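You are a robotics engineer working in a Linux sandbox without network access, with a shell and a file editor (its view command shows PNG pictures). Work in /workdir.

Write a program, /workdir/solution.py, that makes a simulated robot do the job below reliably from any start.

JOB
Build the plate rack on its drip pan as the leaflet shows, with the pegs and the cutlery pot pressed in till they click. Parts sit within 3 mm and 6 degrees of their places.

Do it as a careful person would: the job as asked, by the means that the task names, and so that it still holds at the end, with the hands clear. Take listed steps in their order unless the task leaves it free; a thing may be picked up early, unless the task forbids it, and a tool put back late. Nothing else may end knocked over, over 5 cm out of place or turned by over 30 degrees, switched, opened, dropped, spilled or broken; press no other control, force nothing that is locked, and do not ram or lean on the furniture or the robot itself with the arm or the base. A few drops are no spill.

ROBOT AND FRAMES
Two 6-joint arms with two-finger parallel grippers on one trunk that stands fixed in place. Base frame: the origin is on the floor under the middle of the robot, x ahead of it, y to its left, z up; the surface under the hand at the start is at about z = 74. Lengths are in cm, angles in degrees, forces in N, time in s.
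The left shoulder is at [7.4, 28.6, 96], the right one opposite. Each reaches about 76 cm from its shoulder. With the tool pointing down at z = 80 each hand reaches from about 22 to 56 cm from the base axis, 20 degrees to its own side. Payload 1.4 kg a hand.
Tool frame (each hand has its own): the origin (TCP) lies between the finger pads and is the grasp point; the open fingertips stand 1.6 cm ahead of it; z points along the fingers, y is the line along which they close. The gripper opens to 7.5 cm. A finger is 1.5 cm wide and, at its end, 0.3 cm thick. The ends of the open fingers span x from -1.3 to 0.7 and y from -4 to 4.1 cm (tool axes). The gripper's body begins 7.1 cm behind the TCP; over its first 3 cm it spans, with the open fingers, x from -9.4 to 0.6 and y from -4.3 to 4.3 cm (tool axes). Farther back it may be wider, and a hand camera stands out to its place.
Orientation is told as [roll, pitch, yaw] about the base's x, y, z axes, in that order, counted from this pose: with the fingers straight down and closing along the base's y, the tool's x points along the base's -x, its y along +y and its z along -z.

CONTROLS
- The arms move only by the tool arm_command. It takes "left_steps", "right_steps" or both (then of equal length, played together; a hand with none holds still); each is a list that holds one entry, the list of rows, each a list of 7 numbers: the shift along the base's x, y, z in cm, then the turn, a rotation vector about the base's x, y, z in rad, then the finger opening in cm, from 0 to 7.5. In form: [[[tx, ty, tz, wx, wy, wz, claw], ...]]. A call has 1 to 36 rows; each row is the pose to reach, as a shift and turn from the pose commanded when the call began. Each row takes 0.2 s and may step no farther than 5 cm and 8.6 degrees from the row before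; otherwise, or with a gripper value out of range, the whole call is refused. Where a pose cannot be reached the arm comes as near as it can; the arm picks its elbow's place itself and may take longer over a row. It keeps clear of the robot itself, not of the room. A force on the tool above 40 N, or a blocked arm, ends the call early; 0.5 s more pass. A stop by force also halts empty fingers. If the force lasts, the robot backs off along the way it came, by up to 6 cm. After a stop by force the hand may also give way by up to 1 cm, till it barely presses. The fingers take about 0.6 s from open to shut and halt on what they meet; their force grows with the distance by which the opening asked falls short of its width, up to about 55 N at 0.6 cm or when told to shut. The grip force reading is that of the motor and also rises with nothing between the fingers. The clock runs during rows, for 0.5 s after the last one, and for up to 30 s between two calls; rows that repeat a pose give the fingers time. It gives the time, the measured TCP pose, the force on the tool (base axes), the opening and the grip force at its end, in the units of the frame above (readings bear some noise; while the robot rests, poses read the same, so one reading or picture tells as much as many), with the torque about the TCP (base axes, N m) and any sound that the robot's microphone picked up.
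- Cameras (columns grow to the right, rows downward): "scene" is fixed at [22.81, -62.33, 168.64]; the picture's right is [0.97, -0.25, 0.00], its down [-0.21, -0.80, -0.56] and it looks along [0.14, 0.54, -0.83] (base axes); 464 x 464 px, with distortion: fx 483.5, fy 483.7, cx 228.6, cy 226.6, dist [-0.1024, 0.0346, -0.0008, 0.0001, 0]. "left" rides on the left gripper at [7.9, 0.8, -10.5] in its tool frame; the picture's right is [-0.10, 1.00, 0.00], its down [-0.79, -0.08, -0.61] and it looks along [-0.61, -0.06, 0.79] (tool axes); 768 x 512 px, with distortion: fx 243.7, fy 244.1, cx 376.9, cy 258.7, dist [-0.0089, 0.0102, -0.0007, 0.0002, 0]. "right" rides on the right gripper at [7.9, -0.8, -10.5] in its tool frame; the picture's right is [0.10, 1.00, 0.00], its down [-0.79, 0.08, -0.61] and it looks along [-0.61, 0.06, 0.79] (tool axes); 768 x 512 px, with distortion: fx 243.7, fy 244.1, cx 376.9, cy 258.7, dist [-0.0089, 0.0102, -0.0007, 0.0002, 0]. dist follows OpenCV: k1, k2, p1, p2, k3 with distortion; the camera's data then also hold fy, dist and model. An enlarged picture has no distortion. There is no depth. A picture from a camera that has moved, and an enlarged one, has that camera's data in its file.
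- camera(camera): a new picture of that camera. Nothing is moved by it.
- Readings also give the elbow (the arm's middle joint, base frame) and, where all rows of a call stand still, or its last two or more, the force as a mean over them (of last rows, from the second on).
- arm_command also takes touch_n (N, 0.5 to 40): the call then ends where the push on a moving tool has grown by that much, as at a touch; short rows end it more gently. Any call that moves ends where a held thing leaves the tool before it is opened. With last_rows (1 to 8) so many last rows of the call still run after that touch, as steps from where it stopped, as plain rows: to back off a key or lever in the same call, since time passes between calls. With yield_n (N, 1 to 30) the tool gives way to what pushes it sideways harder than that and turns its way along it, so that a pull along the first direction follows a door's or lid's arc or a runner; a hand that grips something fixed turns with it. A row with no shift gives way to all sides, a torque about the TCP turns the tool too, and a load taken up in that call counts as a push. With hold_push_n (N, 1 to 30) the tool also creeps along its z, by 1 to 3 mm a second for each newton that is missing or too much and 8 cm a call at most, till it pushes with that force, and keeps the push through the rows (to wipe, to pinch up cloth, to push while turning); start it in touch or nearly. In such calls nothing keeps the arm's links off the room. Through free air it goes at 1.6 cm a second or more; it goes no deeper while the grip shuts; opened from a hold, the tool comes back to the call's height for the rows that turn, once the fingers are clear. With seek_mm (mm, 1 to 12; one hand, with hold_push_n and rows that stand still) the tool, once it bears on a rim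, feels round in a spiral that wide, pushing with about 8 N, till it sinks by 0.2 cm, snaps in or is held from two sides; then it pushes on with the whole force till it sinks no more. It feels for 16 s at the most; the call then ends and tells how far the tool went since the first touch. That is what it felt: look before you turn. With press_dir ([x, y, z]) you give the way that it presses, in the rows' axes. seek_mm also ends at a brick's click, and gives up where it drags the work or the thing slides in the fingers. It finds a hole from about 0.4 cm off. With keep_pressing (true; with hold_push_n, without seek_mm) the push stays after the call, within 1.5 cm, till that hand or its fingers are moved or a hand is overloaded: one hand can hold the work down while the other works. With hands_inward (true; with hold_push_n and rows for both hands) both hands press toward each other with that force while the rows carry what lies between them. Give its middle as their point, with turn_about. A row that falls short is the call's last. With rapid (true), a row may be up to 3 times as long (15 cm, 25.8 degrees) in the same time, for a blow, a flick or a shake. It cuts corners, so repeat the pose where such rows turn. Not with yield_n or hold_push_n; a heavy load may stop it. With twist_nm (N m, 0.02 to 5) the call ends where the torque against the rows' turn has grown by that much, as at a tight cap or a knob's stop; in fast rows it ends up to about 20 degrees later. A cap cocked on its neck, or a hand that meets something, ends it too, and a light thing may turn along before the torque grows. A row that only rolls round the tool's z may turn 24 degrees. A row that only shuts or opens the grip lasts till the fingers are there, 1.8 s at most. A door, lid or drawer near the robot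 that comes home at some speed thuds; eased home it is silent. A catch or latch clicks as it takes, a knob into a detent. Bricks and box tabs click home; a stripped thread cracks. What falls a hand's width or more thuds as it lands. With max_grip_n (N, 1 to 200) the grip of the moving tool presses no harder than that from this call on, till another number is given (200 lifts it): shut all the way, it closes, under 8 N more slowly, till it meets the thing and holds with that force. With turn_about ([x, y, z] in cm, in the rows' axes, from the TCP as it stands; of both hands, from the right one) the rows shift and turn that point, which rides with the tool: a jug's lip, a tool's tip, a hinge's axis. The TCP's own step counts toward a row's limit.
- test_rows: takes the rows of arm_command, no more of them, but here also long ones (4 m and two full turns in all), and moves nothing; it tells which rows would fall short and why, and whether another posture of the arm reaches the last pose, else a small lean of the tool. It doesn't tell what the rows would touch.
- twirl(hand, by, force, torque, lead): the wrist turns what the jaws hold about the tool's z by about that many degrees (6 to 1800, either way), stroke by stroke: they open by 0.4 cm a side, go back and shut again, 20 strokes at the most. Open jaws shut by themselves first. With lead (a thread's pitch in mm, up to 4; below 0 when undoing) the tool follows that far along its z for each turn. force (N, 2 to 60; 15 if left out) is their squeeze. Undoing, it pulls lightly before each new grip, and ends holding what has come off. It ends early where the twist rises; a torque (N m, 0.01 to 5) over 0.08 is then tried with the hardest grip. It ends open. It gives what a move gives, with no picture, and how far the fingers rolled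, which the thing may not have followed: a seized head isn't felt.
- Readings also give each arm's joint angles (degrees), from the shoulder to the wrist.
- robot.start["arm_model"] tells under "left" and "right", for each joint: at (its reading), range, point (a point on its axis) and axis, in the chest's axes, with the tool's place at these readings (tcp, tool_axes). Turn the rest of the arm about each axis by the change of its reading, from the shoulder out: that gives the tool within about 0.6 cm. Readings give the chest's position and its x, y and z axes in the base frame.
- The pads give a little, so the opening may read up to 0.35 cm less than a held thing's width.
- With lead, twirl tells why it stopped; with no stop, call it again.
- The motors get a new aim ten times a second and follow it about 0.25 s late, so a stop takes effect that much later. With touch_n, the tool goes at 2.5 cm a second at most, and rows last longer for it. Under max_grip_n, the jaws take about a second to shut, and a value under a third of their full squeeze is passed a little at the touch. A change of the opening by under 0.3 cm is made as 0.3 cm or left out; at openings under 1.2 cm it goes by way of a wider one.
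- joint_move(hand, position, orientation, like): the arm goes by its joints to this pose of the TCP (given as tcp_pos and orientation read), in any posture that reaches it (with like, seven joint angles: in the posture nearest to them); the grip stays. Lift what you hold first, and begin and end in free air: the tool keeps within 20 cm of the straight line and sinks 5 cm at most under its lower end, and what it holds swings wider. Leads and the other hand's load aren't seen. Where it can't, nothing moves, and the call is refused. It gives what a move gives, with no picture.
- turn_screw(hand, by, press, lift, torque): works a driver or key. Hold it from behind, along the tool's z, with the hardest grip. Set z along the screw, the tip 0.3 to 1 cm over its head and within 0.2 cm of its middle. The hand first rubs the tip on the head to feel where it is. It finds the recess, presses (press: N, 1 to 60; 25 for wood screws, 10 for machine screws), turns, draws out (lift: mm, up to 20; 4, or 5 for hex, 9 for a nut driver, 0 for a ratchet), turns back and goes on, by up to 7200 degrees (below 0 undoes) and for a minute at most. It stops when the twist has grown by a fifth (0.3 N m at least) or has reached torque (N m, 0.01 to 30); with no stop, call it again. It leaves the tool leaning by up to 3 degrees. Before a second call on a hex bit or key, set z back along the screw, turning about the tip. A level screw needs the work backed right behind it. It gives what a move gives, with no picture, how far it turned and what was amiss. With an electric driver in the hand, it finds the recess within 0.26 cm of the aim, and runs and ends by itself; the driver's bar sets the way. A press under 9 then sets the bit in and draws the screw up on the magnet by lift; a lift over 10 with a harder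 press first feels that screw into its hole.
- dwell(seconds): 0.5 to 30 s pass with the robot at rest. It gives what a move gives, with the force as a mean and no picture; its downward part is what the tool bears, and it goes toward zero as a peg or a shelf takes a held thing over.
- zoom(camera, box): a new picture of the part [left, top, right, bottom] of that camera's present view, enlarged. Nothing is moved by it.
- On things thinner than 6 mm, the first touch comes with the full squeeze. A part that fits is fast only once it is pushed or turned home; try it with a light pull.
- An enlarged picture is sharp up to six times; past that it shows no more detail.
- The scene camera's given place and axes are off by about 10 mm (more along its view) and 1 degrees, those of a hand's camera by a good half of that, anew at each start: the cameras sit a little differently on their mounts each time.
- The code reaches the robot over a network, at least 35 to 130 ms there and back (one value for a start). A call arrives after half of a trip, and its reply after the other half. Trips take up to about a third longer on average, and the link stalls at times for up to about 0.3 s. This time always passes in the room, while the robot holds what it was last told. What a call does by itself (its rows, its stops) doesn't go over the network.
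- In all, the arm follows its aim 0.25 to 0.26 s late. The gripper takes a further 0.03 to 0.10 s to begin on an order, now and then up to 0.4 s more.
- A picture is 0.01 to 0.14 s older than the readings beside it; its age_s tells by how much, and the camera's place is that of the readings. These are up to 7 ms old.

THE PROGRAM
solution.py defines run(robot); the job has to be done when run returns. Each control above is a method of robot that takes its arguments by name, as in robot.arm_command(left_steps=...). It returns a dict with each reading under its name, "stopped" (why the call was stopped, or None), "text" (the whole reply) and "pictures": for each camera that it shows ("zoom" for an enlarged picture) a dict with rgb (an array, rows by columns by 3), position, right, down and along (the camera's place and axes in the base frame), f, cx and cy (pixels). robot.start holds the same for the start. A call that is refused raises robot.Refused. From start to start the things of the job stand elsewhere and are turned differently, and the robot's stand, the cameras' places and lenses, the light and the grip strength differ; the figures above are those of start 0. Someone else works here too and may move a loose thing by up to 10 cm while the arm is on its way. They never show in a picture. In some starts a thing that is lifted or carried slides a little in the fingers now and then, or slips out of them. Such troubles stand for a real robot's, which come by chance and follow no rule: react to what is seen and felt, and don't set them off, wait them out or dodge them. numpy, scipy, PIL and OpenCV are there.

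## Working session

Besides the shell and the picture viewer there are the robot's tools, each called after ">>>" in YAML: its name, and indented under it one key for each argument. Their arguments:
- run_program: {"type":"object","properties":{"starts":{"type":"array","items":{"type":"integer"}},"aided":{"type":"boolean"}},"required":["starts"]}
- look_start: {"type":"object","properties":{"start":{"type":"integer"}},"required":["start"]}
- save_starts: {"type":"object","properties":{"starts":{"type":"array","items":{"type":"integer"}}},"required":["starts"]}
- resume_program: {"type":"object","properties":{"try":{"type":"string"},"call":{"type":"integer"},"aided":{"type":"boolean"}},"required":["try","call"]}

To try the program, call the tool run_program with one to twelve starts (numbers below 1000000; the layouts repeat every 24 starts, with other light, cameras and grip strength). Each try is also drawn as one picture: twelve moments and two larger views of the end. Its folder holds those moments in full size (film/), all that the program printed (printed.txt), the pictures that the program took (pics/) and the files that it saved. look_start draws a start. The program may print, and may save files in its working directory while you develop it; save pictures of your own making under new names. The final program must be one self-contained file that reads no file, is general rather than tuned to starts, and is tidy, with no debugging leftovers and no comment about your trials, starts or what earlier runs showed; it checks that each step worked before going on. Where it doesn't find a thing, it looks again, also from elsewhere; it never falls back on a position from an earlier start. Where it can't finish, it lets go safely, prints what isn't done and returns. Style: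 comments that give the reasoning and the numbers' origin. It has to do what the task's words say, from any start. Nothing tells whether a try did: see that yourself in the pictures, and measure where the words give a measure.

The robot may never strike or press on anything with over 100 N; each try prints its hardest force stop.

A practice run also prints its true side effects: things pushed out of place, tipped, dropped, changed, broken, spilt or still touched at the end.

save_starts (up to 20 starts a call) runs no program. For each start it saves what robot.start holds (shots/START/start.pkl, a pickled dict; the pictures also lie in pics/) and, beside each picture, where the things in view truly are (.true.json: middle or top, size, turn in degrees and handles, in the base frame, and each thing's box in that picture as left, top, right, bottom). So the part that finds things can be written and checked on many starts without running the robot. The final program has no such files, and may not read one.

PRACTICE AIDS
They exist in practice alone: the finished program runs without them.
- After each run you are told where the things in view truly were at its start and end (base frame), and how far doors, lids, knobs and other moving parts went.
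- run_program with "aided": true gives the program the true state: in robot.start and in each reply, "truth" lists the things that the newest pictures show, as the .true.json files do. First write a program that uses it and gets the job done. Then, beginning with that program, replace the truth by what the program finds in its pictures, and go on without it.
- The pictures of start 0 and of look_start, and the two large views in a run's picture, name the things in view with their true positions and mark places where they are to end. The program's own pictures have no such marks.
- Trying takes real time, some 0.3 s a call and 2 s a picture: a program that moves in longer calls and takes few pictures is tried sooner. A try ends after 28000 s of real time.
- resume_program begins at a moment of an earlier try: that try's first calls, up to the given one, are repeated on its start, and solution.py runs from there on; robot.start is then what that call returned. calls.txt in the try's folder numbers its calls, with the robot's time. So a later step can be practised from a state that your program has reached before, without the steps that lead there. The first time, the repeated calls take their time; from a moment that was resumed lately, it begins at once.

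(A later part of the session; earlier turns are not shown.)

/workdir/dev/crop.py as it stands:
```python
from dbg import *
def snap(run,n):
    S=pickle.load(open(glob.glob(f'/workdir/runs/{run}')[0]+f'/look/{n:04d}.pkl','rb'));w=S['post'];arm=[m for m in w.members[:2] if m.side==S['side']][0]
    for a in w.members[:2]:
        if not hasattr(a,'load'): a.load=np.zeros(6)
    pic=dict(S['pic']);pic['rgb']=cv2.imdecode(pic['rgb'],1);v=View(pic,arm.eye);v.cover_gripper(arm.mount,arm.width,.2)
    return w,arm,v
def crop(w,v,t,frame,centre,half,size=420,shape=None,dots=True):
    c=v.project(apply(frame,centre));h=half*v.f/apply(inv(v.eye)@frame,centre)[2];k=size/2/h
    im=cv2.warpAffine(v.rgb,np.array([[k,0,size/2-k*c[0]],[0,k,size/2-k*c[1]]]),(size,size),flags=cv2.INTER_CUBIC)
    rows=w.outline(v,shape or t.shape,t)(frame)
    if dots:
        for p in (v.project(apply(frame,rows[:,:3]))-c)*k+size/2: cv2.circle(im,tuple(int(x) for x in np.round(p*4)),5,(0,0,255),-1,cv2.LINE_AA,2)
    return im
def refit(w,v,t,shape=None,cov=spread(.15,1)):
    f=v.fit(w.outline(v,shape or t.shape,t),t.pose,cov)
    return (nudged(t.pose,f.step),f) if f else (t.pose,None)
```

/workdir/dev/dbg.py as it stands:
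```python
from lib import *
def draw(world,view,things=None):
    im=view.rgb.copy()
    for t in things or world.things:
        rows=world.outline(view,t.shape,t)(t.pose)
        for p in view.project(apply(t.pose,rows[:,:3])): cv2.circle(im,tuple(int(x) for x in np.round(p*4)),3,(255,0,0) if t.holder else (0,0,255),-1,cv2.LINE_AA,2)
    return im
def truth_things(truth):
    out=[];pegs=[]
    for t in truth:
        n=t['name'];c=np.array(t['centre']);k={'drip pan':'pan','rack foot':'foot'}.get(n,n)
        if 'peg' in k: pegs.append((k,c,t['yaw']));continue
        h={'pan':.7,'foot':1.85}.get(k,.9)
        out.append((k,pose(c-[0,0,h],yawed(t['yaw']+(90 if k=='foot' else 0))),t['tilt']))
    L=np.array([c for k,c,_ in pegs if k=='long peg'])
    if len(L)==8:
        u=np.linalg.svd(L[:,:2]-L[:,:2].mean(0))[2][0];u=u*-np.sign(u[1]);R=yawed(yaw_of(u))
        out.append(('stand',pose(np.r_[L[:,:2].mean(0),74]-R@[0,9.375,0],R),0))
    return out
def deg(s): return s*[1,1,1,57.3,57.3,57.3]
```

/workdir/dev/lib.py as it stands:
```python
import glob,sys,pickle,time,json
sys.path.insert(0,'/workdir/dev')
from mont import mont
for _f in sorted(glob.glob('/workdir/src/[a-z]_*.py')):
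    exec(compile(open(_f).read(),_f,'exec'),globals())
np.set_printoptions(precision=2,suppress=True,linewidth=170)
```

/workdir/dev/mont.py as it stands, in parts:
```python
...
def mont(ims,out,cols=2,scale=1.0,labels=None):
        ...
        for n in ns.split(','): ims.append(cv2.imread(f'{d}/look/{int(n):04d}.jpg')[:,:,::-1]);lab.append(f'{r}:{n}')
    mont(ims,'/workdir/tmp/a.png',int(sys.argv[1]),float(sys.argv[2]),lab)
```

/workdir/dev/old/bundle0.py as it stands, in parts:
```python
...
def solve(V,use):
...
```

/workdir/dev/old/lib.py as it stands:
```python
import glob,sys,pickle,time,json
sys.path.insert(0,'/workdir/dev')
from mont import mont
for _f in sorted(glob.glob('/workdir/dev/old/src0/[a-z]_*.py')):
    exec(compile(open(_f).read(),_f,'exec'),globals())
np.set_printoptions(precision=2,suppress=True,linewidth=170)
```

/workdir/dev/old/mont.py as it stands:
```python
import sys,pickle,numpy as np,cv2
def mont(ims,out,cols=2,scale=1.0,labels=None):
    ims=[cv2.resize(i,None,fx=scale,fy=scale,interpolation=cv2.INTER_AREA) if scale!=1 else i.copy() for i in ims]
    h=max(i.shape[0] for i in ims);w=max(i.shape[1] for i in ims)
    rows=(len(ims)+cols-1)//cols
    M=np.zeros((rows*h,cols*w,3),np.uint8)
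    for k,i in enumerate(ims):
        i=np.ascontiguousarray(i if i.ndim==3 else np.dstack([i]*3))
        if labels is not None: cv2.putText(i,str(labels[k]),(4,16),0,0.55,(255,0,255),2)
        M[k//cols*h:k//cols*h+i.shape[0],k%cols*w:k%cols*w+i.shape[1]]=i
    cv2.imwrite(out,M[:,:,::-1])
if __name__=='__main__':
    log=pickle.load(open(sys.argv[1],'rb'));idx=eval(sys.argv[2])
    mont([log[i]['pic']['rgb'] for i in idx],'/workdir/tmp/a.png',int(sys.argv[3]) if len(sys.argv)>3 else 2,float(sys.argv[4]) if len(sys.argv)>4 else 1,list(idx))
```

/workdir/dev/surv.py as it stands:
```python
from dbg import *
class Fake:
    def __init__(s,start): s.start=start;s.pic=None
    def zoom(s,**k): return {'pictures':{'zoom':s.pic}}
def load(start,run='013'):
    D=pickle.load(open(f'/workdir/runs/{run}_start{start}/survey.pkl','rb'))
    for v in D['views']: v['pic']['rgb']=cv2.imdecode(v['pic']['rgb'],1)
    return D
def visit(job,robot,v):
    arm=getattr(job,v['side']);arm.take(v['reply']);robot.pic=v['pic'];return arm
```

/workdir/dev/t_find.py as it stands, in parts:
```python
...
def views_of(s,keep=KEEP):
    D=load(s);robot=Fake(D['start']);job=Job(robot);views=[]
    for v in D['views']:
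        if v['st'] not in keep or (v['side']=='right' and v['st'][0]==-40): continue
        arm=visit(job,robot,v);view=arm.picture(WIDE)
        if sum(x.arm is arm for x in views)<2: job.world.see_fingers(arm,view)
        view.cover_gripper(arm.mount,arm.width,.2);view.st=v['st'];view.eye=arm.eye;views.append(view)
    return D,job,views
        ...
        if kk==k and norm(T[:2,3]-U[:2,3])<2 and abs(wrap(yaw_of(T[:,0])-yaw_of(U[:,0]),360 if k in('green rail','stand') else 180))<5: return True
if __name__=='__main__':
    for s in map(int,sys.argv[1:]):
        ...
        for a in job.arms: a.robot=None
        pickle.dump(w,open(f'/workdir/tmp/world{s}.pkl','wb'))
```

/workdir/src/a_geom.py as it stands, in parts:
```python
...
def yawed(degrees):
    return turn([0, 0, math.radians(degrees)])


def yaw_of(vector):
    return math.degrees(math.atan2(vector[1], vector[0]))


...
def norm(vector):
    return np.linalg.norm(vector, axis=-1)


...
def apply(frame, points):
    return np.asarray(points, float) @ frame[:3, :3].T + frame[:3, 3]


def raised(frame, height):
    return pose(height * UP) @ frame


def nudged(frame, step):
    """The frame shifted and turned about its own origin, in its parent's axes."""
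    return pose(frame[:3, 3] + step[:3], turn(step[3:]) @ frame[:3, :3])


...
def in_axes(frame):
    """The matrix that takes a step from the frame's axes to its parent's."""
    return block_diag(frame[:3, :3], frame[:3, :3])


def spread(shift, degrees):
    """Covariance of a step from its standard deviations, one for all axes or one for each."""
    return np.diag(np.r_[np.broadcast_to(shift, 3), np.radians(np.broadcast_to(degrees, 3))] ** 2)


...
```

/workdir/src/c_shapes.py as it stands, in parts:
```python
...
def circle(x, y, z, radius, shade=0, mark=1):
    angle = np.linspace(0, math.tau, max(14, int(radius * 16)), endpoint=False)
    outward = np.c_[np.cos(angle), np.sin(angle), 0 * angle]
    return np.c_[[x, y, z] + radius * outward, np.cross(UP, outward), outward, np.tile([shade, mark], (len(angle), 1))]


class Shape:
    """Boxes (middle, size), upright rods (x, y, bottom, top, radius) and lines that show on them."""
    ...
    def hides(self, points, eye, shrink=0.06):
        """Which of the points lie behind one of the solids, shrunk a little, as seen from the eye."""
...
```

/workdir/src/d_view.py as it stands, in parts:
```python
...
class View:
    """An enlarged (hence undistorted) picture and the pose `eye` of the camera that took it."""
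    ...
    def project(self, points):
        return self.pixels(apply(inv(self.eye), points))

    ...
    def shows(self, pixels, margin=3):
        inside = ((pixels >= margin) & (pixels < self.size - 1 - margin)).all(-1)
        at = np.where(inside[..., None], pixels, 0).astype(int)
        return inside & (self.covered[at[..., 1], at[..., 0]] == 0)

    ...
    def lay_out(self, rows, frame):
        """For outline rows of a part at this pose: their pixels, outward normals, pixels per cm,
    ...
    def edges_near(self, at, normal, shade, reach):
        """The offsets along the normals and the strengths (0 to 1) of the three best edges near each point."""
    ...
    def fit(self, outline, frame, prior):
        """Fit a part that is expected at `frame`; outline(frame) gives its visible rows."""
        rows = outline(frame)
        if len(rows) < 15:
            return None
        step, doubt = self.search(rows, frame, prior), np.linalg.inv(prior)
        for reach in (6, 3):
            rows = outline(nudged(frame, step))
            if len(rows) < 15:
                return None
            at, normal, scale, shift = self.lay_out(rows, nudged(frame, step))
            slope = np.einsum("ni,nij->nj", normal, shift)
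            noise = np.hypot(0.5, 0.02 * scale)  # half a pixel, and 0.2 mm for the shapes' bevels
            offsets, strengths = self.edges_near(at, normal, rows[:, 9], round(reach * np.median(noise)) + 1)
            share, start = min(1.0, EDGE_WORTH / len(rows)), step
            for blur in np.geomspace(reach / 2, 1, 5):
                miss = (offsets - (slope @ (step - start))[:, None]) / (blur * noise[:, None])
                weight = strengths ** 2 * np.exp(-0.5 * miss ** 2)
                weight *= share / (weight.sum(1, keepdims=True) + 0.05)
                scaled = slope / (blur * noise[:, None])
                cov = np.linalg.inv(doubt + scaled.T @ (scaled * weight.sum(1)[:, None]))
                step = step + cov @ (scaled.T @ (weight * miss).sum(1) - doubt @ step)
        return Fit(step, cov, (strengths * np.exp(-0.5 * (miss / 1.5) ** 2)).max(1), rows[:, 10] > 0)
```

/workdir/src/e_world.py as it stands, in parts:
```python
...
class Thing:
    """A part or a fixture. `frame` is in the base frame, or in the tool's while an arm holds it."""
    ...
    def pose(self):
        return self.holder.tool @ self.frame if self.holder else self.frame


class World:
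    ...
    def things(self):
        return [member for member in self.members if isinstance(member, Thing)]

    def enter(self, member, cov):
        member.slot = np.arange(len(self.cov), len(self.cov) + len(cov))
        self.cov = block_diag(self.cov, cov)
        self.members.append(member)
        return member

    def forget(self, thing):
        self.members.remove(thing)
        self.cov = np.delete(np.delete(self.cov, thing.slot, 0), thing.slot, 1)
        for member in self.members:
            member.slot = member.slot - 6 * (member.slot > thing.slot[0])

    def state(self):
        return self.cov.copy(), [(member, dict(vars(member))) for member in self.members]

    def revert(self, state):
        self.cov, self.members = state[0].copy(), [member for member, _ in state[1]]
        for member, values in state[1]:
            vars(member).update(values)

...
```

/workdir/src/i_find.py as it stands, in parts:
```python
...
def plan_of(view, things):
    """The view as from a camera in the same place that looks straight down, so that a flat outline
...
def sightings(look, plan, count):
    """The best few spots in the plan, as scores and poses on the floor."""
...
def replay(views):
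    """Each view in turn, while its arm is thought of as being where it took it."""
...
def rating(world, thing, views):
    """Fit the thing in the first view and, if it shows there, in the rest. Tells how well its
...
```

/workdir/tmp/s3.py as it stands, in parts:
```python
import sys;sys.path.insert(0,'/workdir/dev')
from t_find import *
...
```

```bash
cd /workdir && cat dev/mont.py && cat > tmp/s4.py <<'E'
import sys;sys.path.insert(0,'/workdir/dev')
from t_find import *
from crop import crop
ALL=None
def allviews(s):
    D=load(s);keep=[v['st'] for v in D['views']]
    D,job,views=views_of(s,keep);w=pickle.load(open(f'/workdir/tmp/world{s}.pkl','rb'));arms={a.side:a for a in w.members[:2]}
    for v in views: v.arm=arms[v.arm.side]
    for t in w.things: t.shape=SHAPES[t.kind]
    return D,w,views
if __name__=='__main__':
    ims=[]
    for s in range(12):
        D,w,views=allviews(s);things=[t for t in w.things if t.kind not in('pot','board')]
        seen=sorted([(sc,sp,v) for v in replay(views) for sc,sp in sightings(LOOKS['pot'],plan_of(v,things),2)],key=lambda x:-x[0])
        print(s,[(round(float(sc),2),sp[:2,3].round(0).tolist()) for sc,sp,v in seen[:6]])
        sc,sp,v=seen[0];P=raised(sp,77);c=[]
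        for v in replay(views):
            p=v.project(P[:3,3])
            if v.shows(p,30): c.append((norm(v.eye[:3,3]-P[:3,3]),crop(w,v,w.things[0],P,(0,0,0),10,size=280,dots=False)))
        l=[im for _,im in sorted(c,key=lambda x:x[0])[:3]];l+=[0*l[0]]*(3-len(l))
        cv2.putText(l[0],str(s),(5,25),0,1,(255,0,0),2);ims+=l
    mont(ims,'/workdir/tmp/a.png',6,1)
E
python tmp/s4.py
```

```text
import sys,pickle,numpy as np,cv2,glob
def mont(ims,out,cols=2,scale=1.0,labels=None):
    ims=[cv2.resize(i,None,fx=scale,fy=scale,interpolation=cv2.INTER_AREA) if scale!=1 else i.copy() for i in ims]
    h=max(i.shape[0] for i in ims);w=max(i.shape[1] for i in ims)
    rows=(len(ims)+cols-1)//cols
    M=np.zeros((rows*h,cols*w,3),np.uint8)
    for k,i in enumerate(ims):
        i=np.ascontiguousarray(i if i.ndim==3 else np.dstack([i]*3))
        if labels is not None: cv2.putText(i,str(labels[k]),(4,16),0,0.55,(255,0,255),2)
        M[k//cols*h:k//cols*h+i.shape[0],k%cols*w:k%cols*w+i.shape[1]]=i
    cv2.imwrite(out,M[:,:,::-1])
if __name__=='__main__':
    # mont.py cols scale run:n,n,n run:n ...
    ims=[];lab=[]
    for a in sys.argv[3:]:
        r,ns=a.split(':');d=glob.glob(f'/workdir/runs/*{r}')[-1]
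        for n in ns.split(','): ims.append(cv2.imread(f'{d}/look/{int(n):04d}.jpg')[:,:,::-1]);lab.append(f'{r}:{n}')
    mont(ims,'/workdir/tmp/a.png',int(sys.argv[1]),float(sys.argv[2]),lab)
0 [(0.1, [59.0, -35.0]), (0.1, [59.0, -35.0]), (0.1, [60.0, -34.0]), (0.1, [61.0, -34.0]), (0.08, [60.0, -34.0]), (0.06, [61.0, -34.0])]
1 [(0.11, [32.0, -10.0]), (0.11, [32.0, -11.0]), (0.1, [32.0, -10.0]), (0.1, [32.0, -9.0]), (0.1, [32.0, -11.0]), (0.1, [31.0, -9.0])]
2 [(0.13, [25.0, 10.0]), (0.13, [25.0, 7.0]), (0.13, [25.0, 6.0]), (0.12, [24.0, 9.0]), (0.12, [25.0, 6.0]), (0.12, [25.0, 9.0])]
3 [(0.11, [55.0, -43.0]), (0.1, [56.0, -42.0]), (0.1, [54.0, -44.0]), (0.1, [55.0, -42.0]), (0.09, [55.0, -43.0]), (0.09, [55.0, -44.0])]
4 [(0.12, [26.0, 11.0]), (0.12, [26.0, 13.0]), (0.12, [26.0, 13.0]), (0.12, [26.0, 12.0]), (0.12, [26.0, 12.0]), (0.11, [27.0, 15.0])]
5 [(0.14, [24.0, -37.0]), (0.08, [24.0, -38.0]), (0.05, [69.0, -5.0]), (0.05, [69.0, -6.0]), (0.05, [56.0, -4.0]), (0.05, [69.0, -0.0])]
6 [(0.14, [38.0, -19.0]), (0.13, [39.0, -19.0]), (0.11, [38.0, -20.0]), (0.11, [39.0, -21.0]), (0.1, [39.0, -22.0]), (0.1, [40.0, -21.0])]
7 [(0.11, [45.0, -21.0]), (0.1, [46.0, -19.0]), (0.1, [46.0, -18.0]), (0.09, [46.0, -21.0]), (0.08, [46.0, -21.0]), (0.08, [46.0, -20.0])]
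8 [(0.14, [41.0, -29.0]), (0.13, [40.0, -27.0]), (0.13, [39.0, -27.0]), (0.13, [39.0, -27.0]), (0.11, [40.0, -29.0]), (0.11, [39.0, -27.0])]
9 [(0.14, [47.0, -29.0]), (0.13, [49.0, -30.0]), (0.13, [47.0, -29.0]), (0.12, [46.0, -26.0]), (0.12, [46.0, -28.0]), (0.12, [44.0, -28.0])]
10 [(0.13, [38.0, -54.0]), (0.12, [38.0, -52.0]), (0.12, [39.0, -53.0]), (0.11, [36.0, -52.0]), (0.11, [39.0, -53.0]), (0.11, [39.0, -52.0])]
11 [(0.13, [35.0, -27.0]), (0.13, [35.0, -28.0]), (0.12, [37.0, -30.0]), (0.12, [35.0, -28.0]), (0.12, [35.0, -29.0]), (0.11, [36.0, -27.0])]
```

View /workdir/tmp/a.png

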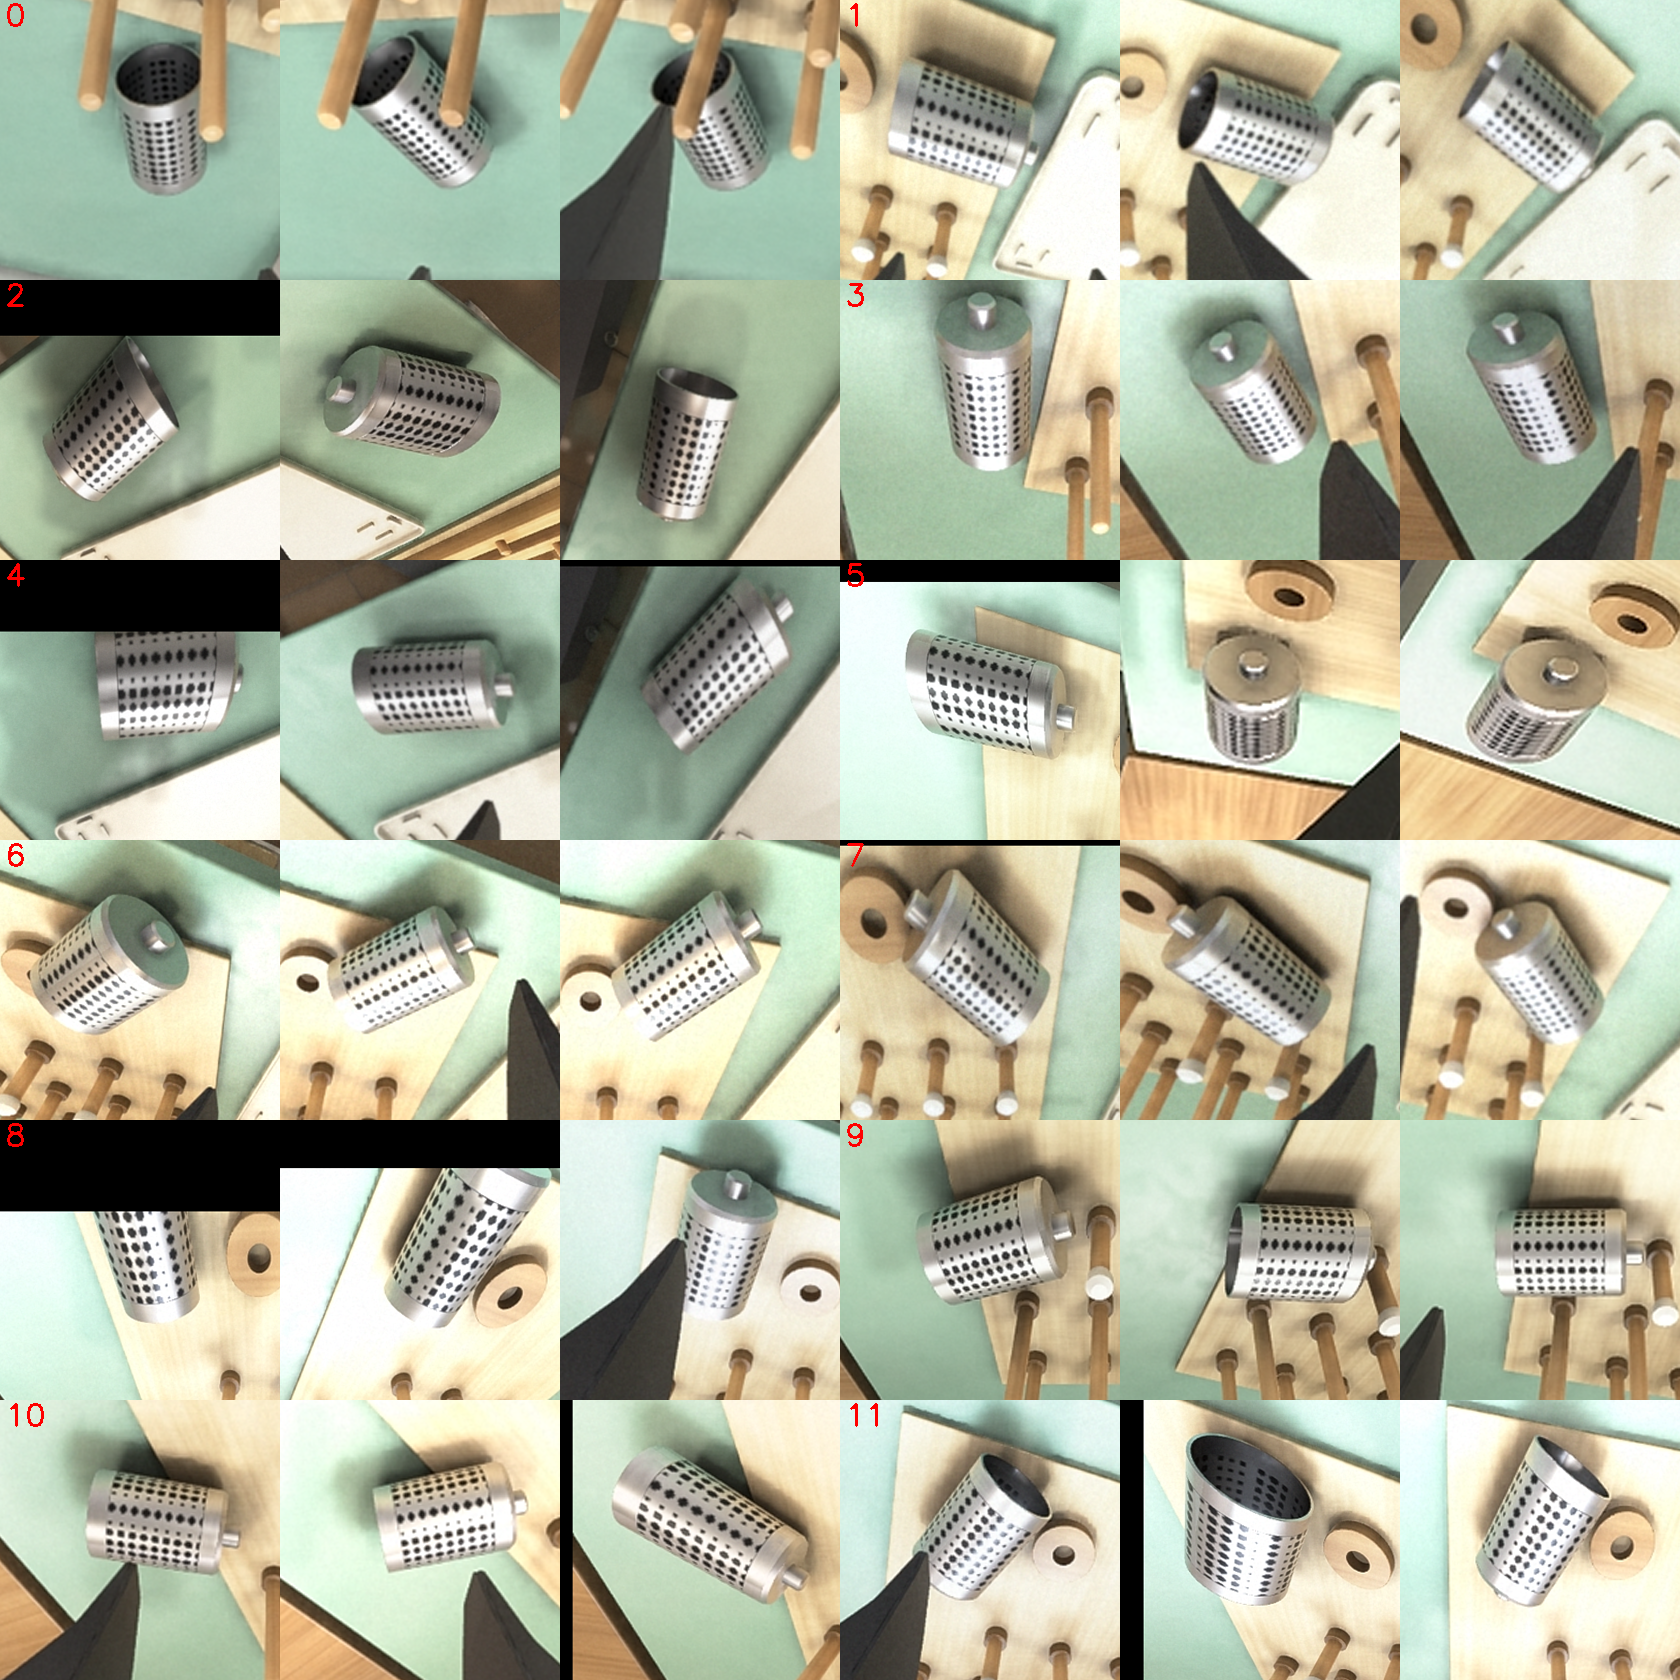

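```bash
cd /workdir && cat dev/scan.py && cat > tmp/s5.py <<'E'
import sys;sys.path.insert(0,'/workdir/dev');sys.path.insert(0,'/workdir/tmp')
from s4 import *
import lib
def potshape(R=2.95,H=8.8,S=1.3,SR=.73,b0=1.3,b1=7.7,ri=2.75):
    return Shape(rods=[(0,0,-S,0,SR),(0,0,0.2,H,R)],lines=[circle(0,0,-S+.1,SR),circle(0,0,0,SR),circle(0,0,.2,R,mark=0),circle(0,0,H,R,mark=0),circle(0,0,H,ri,shade=1)])
def fitpot(s,shape):
    D,w,views=allviews(s)
    for t in [t for t in w.things if t.kind in('pot','board')]: w.forget(t)
    look=LOOKS['pot'];seen=sorted([(sc,sp,v) for v in replay(views) for sc,sp in sightings(look,plan_of(v,w.things),1)],key=lambda x:-x[0])
    sc,sp,v0=seen[0];P=raised(sp,77)[:3,3]
    near=[v for v in replay(views) if v.shows(v.project(P),50) and norm(v.eye[:3,3]-P)<50]
    near=[v0]+sorted([v for v in near if v is not v0],key=lambda v:norm(v.eye[:3,3]-P))[:5]
    before=w.state();res=[]
    for yaw in range(0,360,20):
        frame=sp@pose(rotation=yawed(yaw))@look.rest
        t=w.enter(Thing('pot',frame),in_axes(frame)@look.cov@in_axes(frame).T+spread((.5,.5,0),0));t.shape=shape
        val=rating(w,t,near);res.append((val,yaw,t,w.state()));w.revert(before)
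    res.sort(key=lambda x:-x[0]);out=[]
    for val,yaw,t,st in res[:7]:
        if val: w.revert(st);out.append(f'{val*100:.0f}@{yaw_of(t.frame[:3,2]):.0f}')
    w.revert(res[0][3]);t=res[0][2];print(s,' '.join(out),apply(t.frame,(0,0,4.4)),t.frame[2,2].round(2))
    return w,t,near
if __name__=='__main__':
    ims=[];keep=[]
    for s in map(int,sys.argv[2:]):
        w,t,near=fitpot(s,potshape())
        for v in replay(near[:3]): ims.append(crop(w,v,t,t.frame,(0,0,4),8,size=280))
        ims+=[0*ims[0]]*(-len(ims)%3)
        vs=[]
        for v in replay(near): v.maps={};vs.append((v.rgb,v.f,v.centre,v.eye.copy(),v.covered))
        pickle.dump((t.frame,vs,[(x.kind,x.frame) for x in w.things if x is not t]),open(f'/workdir/tmp/pot{s}.pkl','wb'))
    mont(ims,f'/workdir/tmp/{sys.argv[1]}.png',6,1)
E
(python tmp/s5.py p1 0 1 2 3 4 5 > tmp/o1 2>&1 &  python tmp/s5.py p2 6 7 8 9 10 11 > tmp/o2 2>&1; wait); cat tmp/o1 tmp/o2; python -c "
import cv2,numpy as np
cv2.imwrite('/workdir/tmp/a.png',np.vstack([cv2.imread(f'/workdir/tmp/p{i}.png') for i in (1,2)]))"
```

```text
from crop import *
def collect(kind,pred,runs=('010_start1','012_start1'),shape=None,limit=40):
    out=[]
    for r in runs:
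        for f in sorted(glob.glob(f'/workdir/runs/{r}/look/*.pkl')):
            n=int(f[-8:-4])
            if r=='010_start1' and n>313: continue
            w,arm,v=snap(r,n)
            for t in w.things:
                if t.kind==kind and pred(t,arm,r,n):
                    if kind!='stand': t.shape=SHAPES[kind]
                    T,ft=refit(w,v,t,shape,spread(.2,.7) if 'peg' not in kind else spread(.03,.3))
                    if ft and ft.support>.5: out.append((w,v,t,T))
    return out[::len(out)//limit+1]
def scan(items,centres,rs,zs,part,title):
    R=np.zeros((len(zs),len(rs)));N=R*0+1e-9
    for w,v,t,T in items:
        eye=apply(inv(T),v.eye[:3,3])
        for c in centres:
            if norm(eye-[*c,0])>28: continue
            to=unit(eye[:2]-c)
            for i,z in enumerate(zs):
                rows=np.vstack([circle(*c,z,r)[:, :] if False else np.c_[[*c,z]+r*O,np.cross(UP,O),O,np.zeros((len(O),2))] for r in rs for O in [np.array([yawed(a)@[*to,0] for a in part])]])
                at,nm,_,_=v.lay_out(rows,T);ok=v.shows(at).reshape(len(rs),-1)
                g=norm(v.sample((at+nm)[:,None],v.lab)[:,0]-v.sample((at-nm)[:,None],v.lab)[:,0])/2
                g=(g/(g+2*v.faint)).reshape(len(rs),-1);R[i]+=(g*ok).sum(1);N[i]+=ok.sum(1)
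    R/=N;pk=(R==ndimage.maximum_filter(R,5));I=np.argwhere(pk);I=I[np.argsort(-R[pk])][:4]
    print(title,len(items),[(round(rs[j],2),round(zs[i],2),round(R[i,j],2)) for i,j in I])
NEAR=np.linspace(-85,85,12);ALL=np.linspace(0,345,24)
0 62@-157 62@-157 35@7 29@-63 27@-179 26@-57 24@-22 [ 58.86 -34.3   75.85] -0.0
1 48@-91 46@-91 33@2 27@-179 [ 31.26 -10.45  76.62] 0.0
2 42@103 33@103 [25.13  8.41 76.43] -0.04
3 51@9 27@90 27@90 [ 53.13 -42.58  76.25] -0.03
4 38@-105 25@-154 25@146 19@-39 16@-27 [25.87 12.43 76.01] -0.05
5 39@-86 38@-86 26@9 [ 23.81 -35.96  76.86] -0.06
6 40@-39 39@141 39@-39 31@6 23@141 [ 37.99 -20.67  76.87] 0.02
7 50@45 44@-134 41@46 [ 44.79 -20.64  76.97] -0.04
8 46@-0 38@180 33@-4 28@178 26@174 21@-123 17@-42 [ 39.12 -28.07  77.19] -0.04
9 49@-76 48@-79 41@-0 38@-5 38@30 38@101 37@67 [ 45.89 -27.65  77.03] -0.07
10 36@-118 36@-120 [ 37.37 -51.94  76.93] -0.11
11 62@156 62@156 35@-90 32@-24 31@-24 [ 34.56 -27.47  76.9 ] 0.02
```

View /workdir/tmp/a.png

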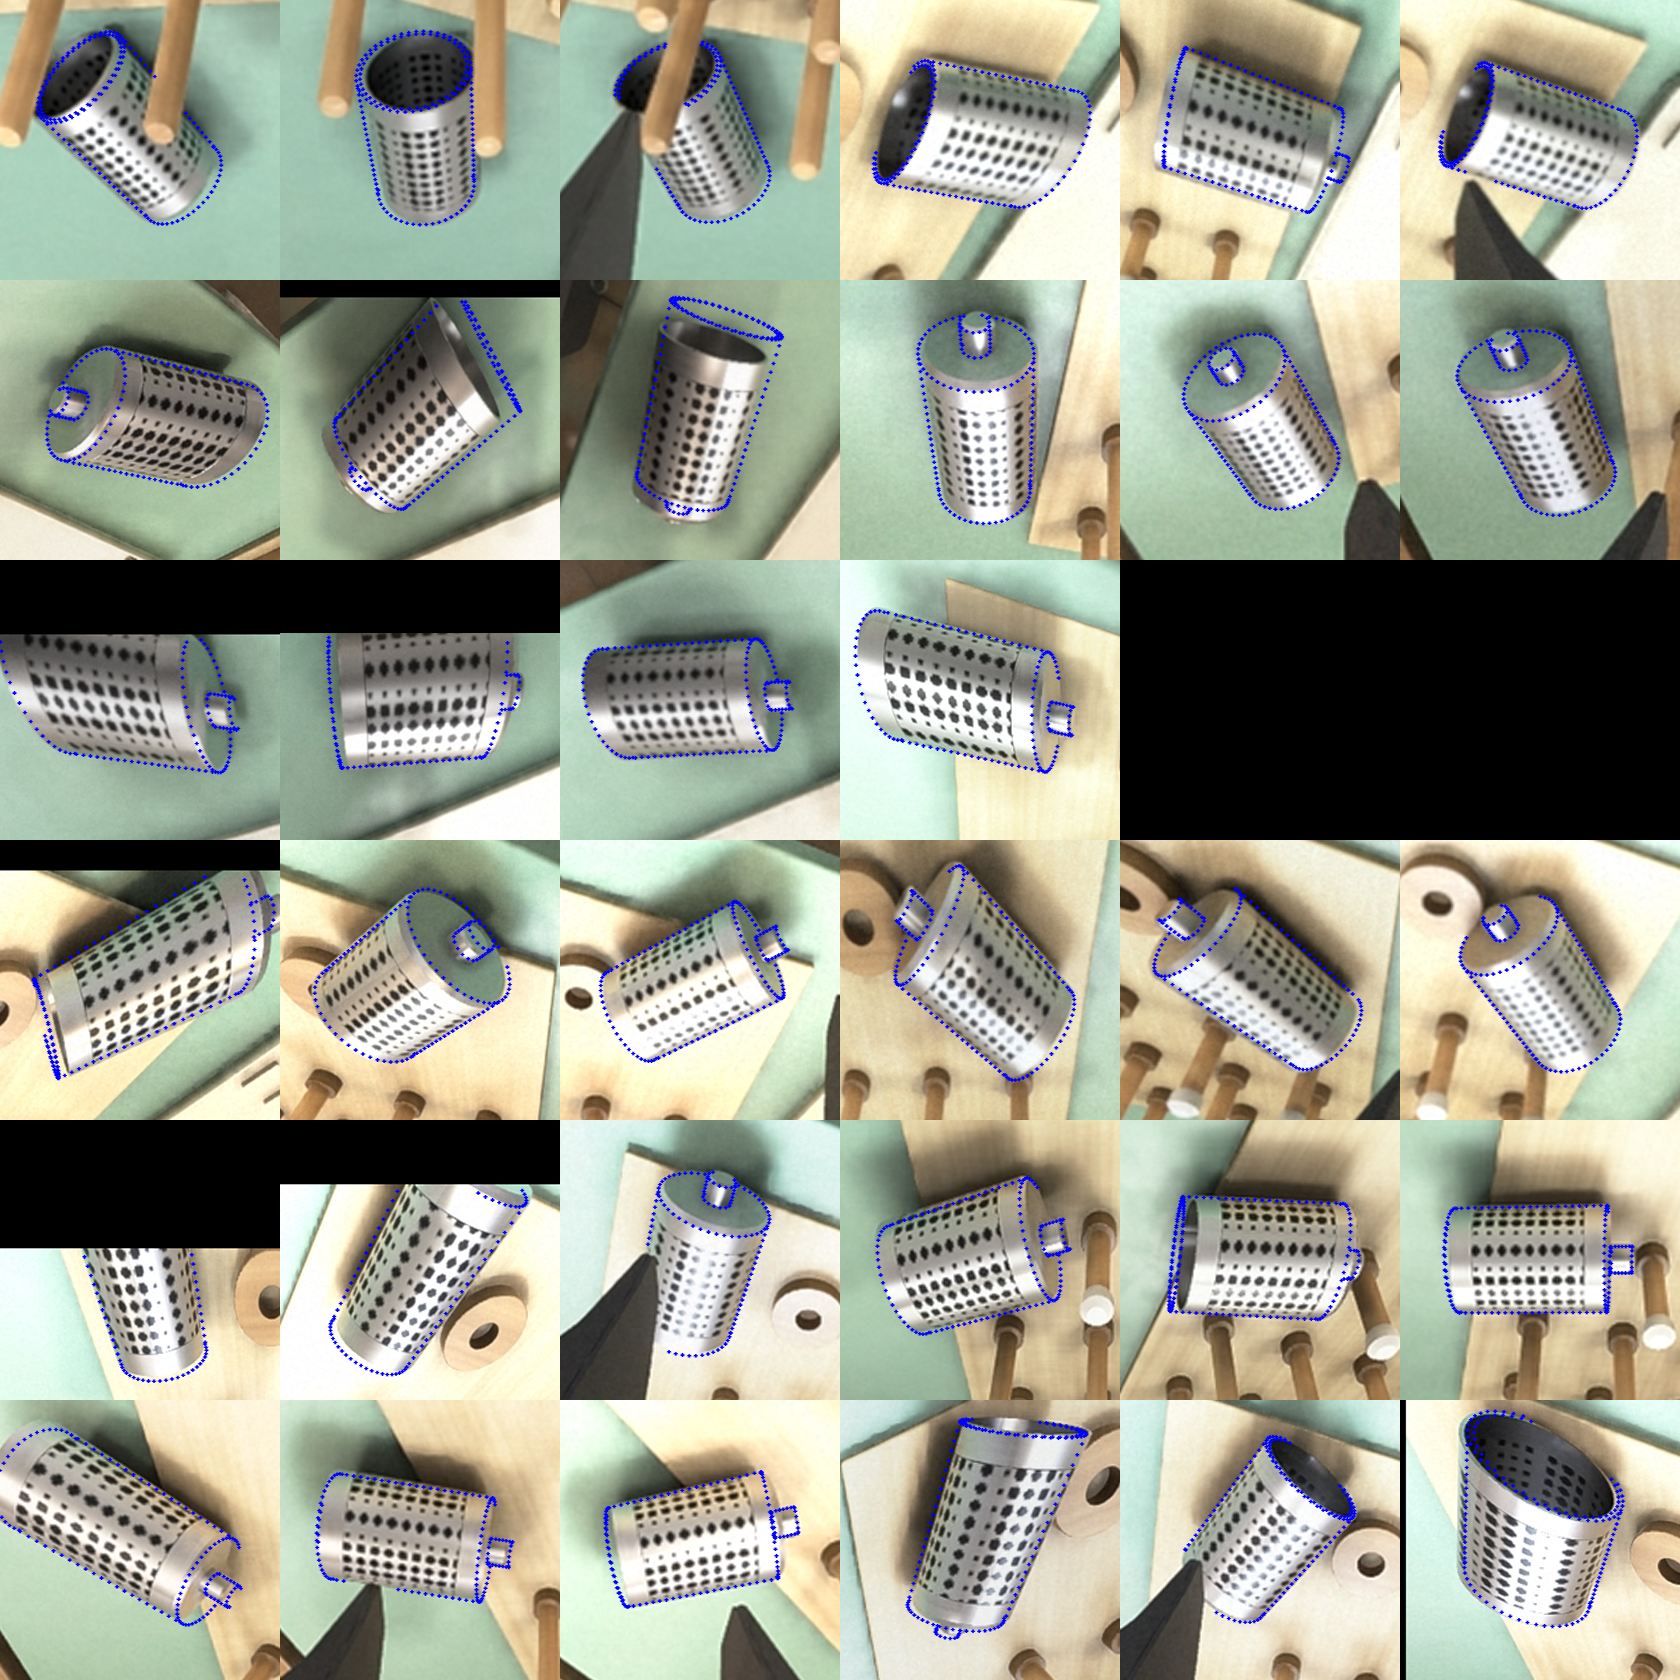

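```bash
cd /workdir && cat > tmp/s6.py <<'E'
import sys;sys.path.insert(0,'/workdir/dev')
from crop import *
from scipy.optimize import least_squares
items=[]
for s in (1,3,4,5,6,7,9,10,11,2,8):
    T,vs,others=pickle.load(open(f'/workdir/tmp/pot{s}.pkl','rb'))
    for rgb,f,c,eye,cov in vs:
        v=View({'rgb':rgb,'f':f,'cx':c[0]+.33,'cy':c[1]+.33},eye);v.covered=cov
        if v.shows(v.project(apply(T,[(0,0,-2),(0,0,9.5),(3,0,0),(-3,0,9),(3,0,9),(-3,0,0),(0,3,9),(0,-3,9)])),8).all() and norm(eye[:3,3]-T[:3,3])<33: items.append([v,T,s])
print(len(items))
names='H r0 zc SR S b0 b1 ri'.split();R=2.95
th=np.array([8.6,2.7,.3,.73,1.25,1.3,7.4,2.75])
def shp(th):
    H,r0,zc,SR,S,b0,b1,ri=th
    def c(z,r,**k):
        rows=circle(0,0,z,{0:.73,1:2.9}[r>1],**k);rows[:,:2]=rows[:,6:8]*r;return rows
    return Shape(rods=[(0,0,-S,0,SR),(0,0,zc,H,R)],lines=[c(-S,SR),c(0,SR),c(0,r0,mark=0),c(zc,R,mark=0),c(H,R,mark=0),c(H,ri,shade=1)],plain=[])
def rowsof(th,T,v,keep=None):
    sh=shp(th);eye=apply(inv(T),v.eye[:3,3]);H,r0,zc,SR,S,b0,b1,ri=th
    rows=list(sh.lines)
    for (x,y,lo,hi,r),n in zip(sh.rods,(5,20)):
        a=math.atan2(eye[1],eye[0]);d=math.acos(r/max(r,math.hypot(*eye[:2])))
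        for an in(a-d,a+d):
            o=np.array([math.cos(an),math.sin(an),0]);rows.append(np.c_[np.linspace([0,0,lo+.15],[0,0,hi-.15],n)+r*o,np.tile([0,0,1,*o,0,0],(n,1))])
    rows=np.vstack(rows)
    if keep is None:
        sh2=Shape(rods=sh.rods+[(0,0,0,zc+.2,r0)]);return rows,~sh2.hides(rows[:,:3],eye,.03)&v.shows(v.project(apply(T,rows[:,:3])))
    return rows[keep]
for it in items:
    v,T,s=it;sh=shp(th)
    f=v.fit(lambda fr:(lambda r:r[0][r[1]])(rowsof(th,fr,v)),T,in_axes(T)@spread(.5,(3,3,.1))@in_axes(T).T);it[1]=nudged(T,f.step)
for rnd,reach in enumerate((5,5,4,4,3,3,3)):
    A=np.zeros((len(th),len(th)));b=np.zeros(len(th));per=[]
    for v,T,s in items:
        rows,keep=rowsof(th,T,v);rows=rows[keep];at,nm,sc,sh=v.lay_out(rows,T)
        off,st=v.edges_near(at,nm,rows[:,9],reach);w=st**2*np.exp(-.5*(off/(reach/2.5))**2);k=w.argmax(1);i=np.arange(len(k));off,w=off[i,k],w[i,k]
        J=np.einsum('ni,nij->nj',nm,sh);K=np.array([((v.project(apply(T,rowsof(th+.01*e,T,v,keep)[:,:3]))-at)*nm).sum(1)/.01 for e in np.eye(len(th))]).T
        P=np.linalg.inv(J.T@(J*w[:,None])+np.eye(6)*[1,1,1,100,100,100]);JK=J.T@(K*w[:,None]);g=J.T@(w*off)
        A+=K.T@(K*w[:,None])-JK.T@P@JK;b+=K.T@(w*off)-JK.T@P@g;per.append((P,g,JK,w.mean()))
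    d=np.linalg.solve(A+np.eye(len(th)),b);th=th+d
    for it,(P,g,JK,_) in zip(items,per): it[1]=nudged(it[1],P@(g-JK@d))
    print(dict(zip(names,th.round(2))),np.mean([p[3] for p in per]).round(3))
ims=[]
for v,T,s in sorted(items,key=lambda x:norm(x[0].eye[:3,3]-x[1][:3,3]))[:9]:
    c=v.project(apply(T,(0,0,3.8)));h=6.8*v.f/apply(inv(v.eye)@T,(0,0,3.8))[2];k=280/h
    im=cv2.warpAffine(v.rgb,np.array([[k,0,280-k*c[0]],[0,k,280-k*c[1]]]),(560,560),flags=cv2.INTER_CUBIC);rows,keep=rowsof(th,T,v)
    for p in (v.project(apply(T,rows[keep,:3]))-c)*k+280: cv2.circle(im,tuple(int(x) for x in np.round(p*4)),5,(0,0,255),-1,cv2.LINE_AA,2)
    ims.append(im)
mont(ims,'/workdir/tmp/a.png',3,.85)
for v,T,s in items: print(s,apply(T,(0,0,4.3)).round(1),end=' ')
E
python tmp/s6.py
```

```text
10
{'H': np.float64(8.56), 'r0': np.float64(2.73), 'zc': np.float64(0.33), 'SR': np.float64(0.73), 'S': np.float64(1.19), 'b0': np.float64(1.3), 'b1': np.float64(7.4), 'ri': np.float64(3.0)} 0.55
{'H': np.float64(8.55), 'r0': np.float64(2.75), 'zc': np.float64(0.34), 'SR': np.float64(0.73), 'S': np.float64(1.16), 'b0': np.float64(1.3), 'b1': np.float64(7.4), 'ri': np.float64(2.95)} 0.54
{'H': np.float64(8.55), 'r0': np.float64(2.75), 'zc': np.float64(0.34), 'SR': np.float64(0.74), 'S': np.float64(1.15), 'b0': np.float64(1.3), 'b1': np.float64(7.4), 'ri': np.float64(2.94)} 0.534
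{'H': np.float64(8.55), 'r0': np.float64(2.75), 'zc': np.float64(0.34), 'SR': np.float64(0.74), 'S': np.float64(1.13), 'b0': np.float64(1.3), 'b1': np.float64(7.4), 'ri': np.float64(2.94)} 0.534
{'H': np.float64(8.55), 'r0': np.float64(2.74), 'zc': np.float64(0.34), 'SR': np.float64(0.75), 'S': np.float64(1.12), 'b0': np.float64(1.3), 'b1': np.float64(7.4), 'ri': np.float64(2.94)} 0.517
{'H': np.float64(8.55), 'r0': np.float64(2.74), 'zc': np.float64(0.34), 'SR': np.float64(0.76), 'S': np.float64(1.11), 'b0': np.float64(1.3), 'b1': np.float64(7.4), 'ri': np.float64(2.94)} 0.518
{'H': np.float64(8.56), 'r0': np.float64(2.74), 'zc': np.float64(0.34), 'SR': np.float64(0.77), 'S': np.float64(1.11), 'b0': np.float64(1.3), 'b1': np.float64(7.4), 'ri': np.float64(2.94)} 0.519
1 [ 31.1 -10.9  77.3] 4 [25.8 12.5 76.4] 4 [25.8 12.7 76.4] 5 [ 23.7 -35.9  77.1] 6 [ 37.8 -20.7  77.2] 6 [ 37.8 -20.7  77.2] 7 [ 44.4 -20.7  77.2] 2 [25.   8.2 76.4] 8 [ 39.  -28.1  77.1] 8 [ 39.  -28.2  77.4] 
```

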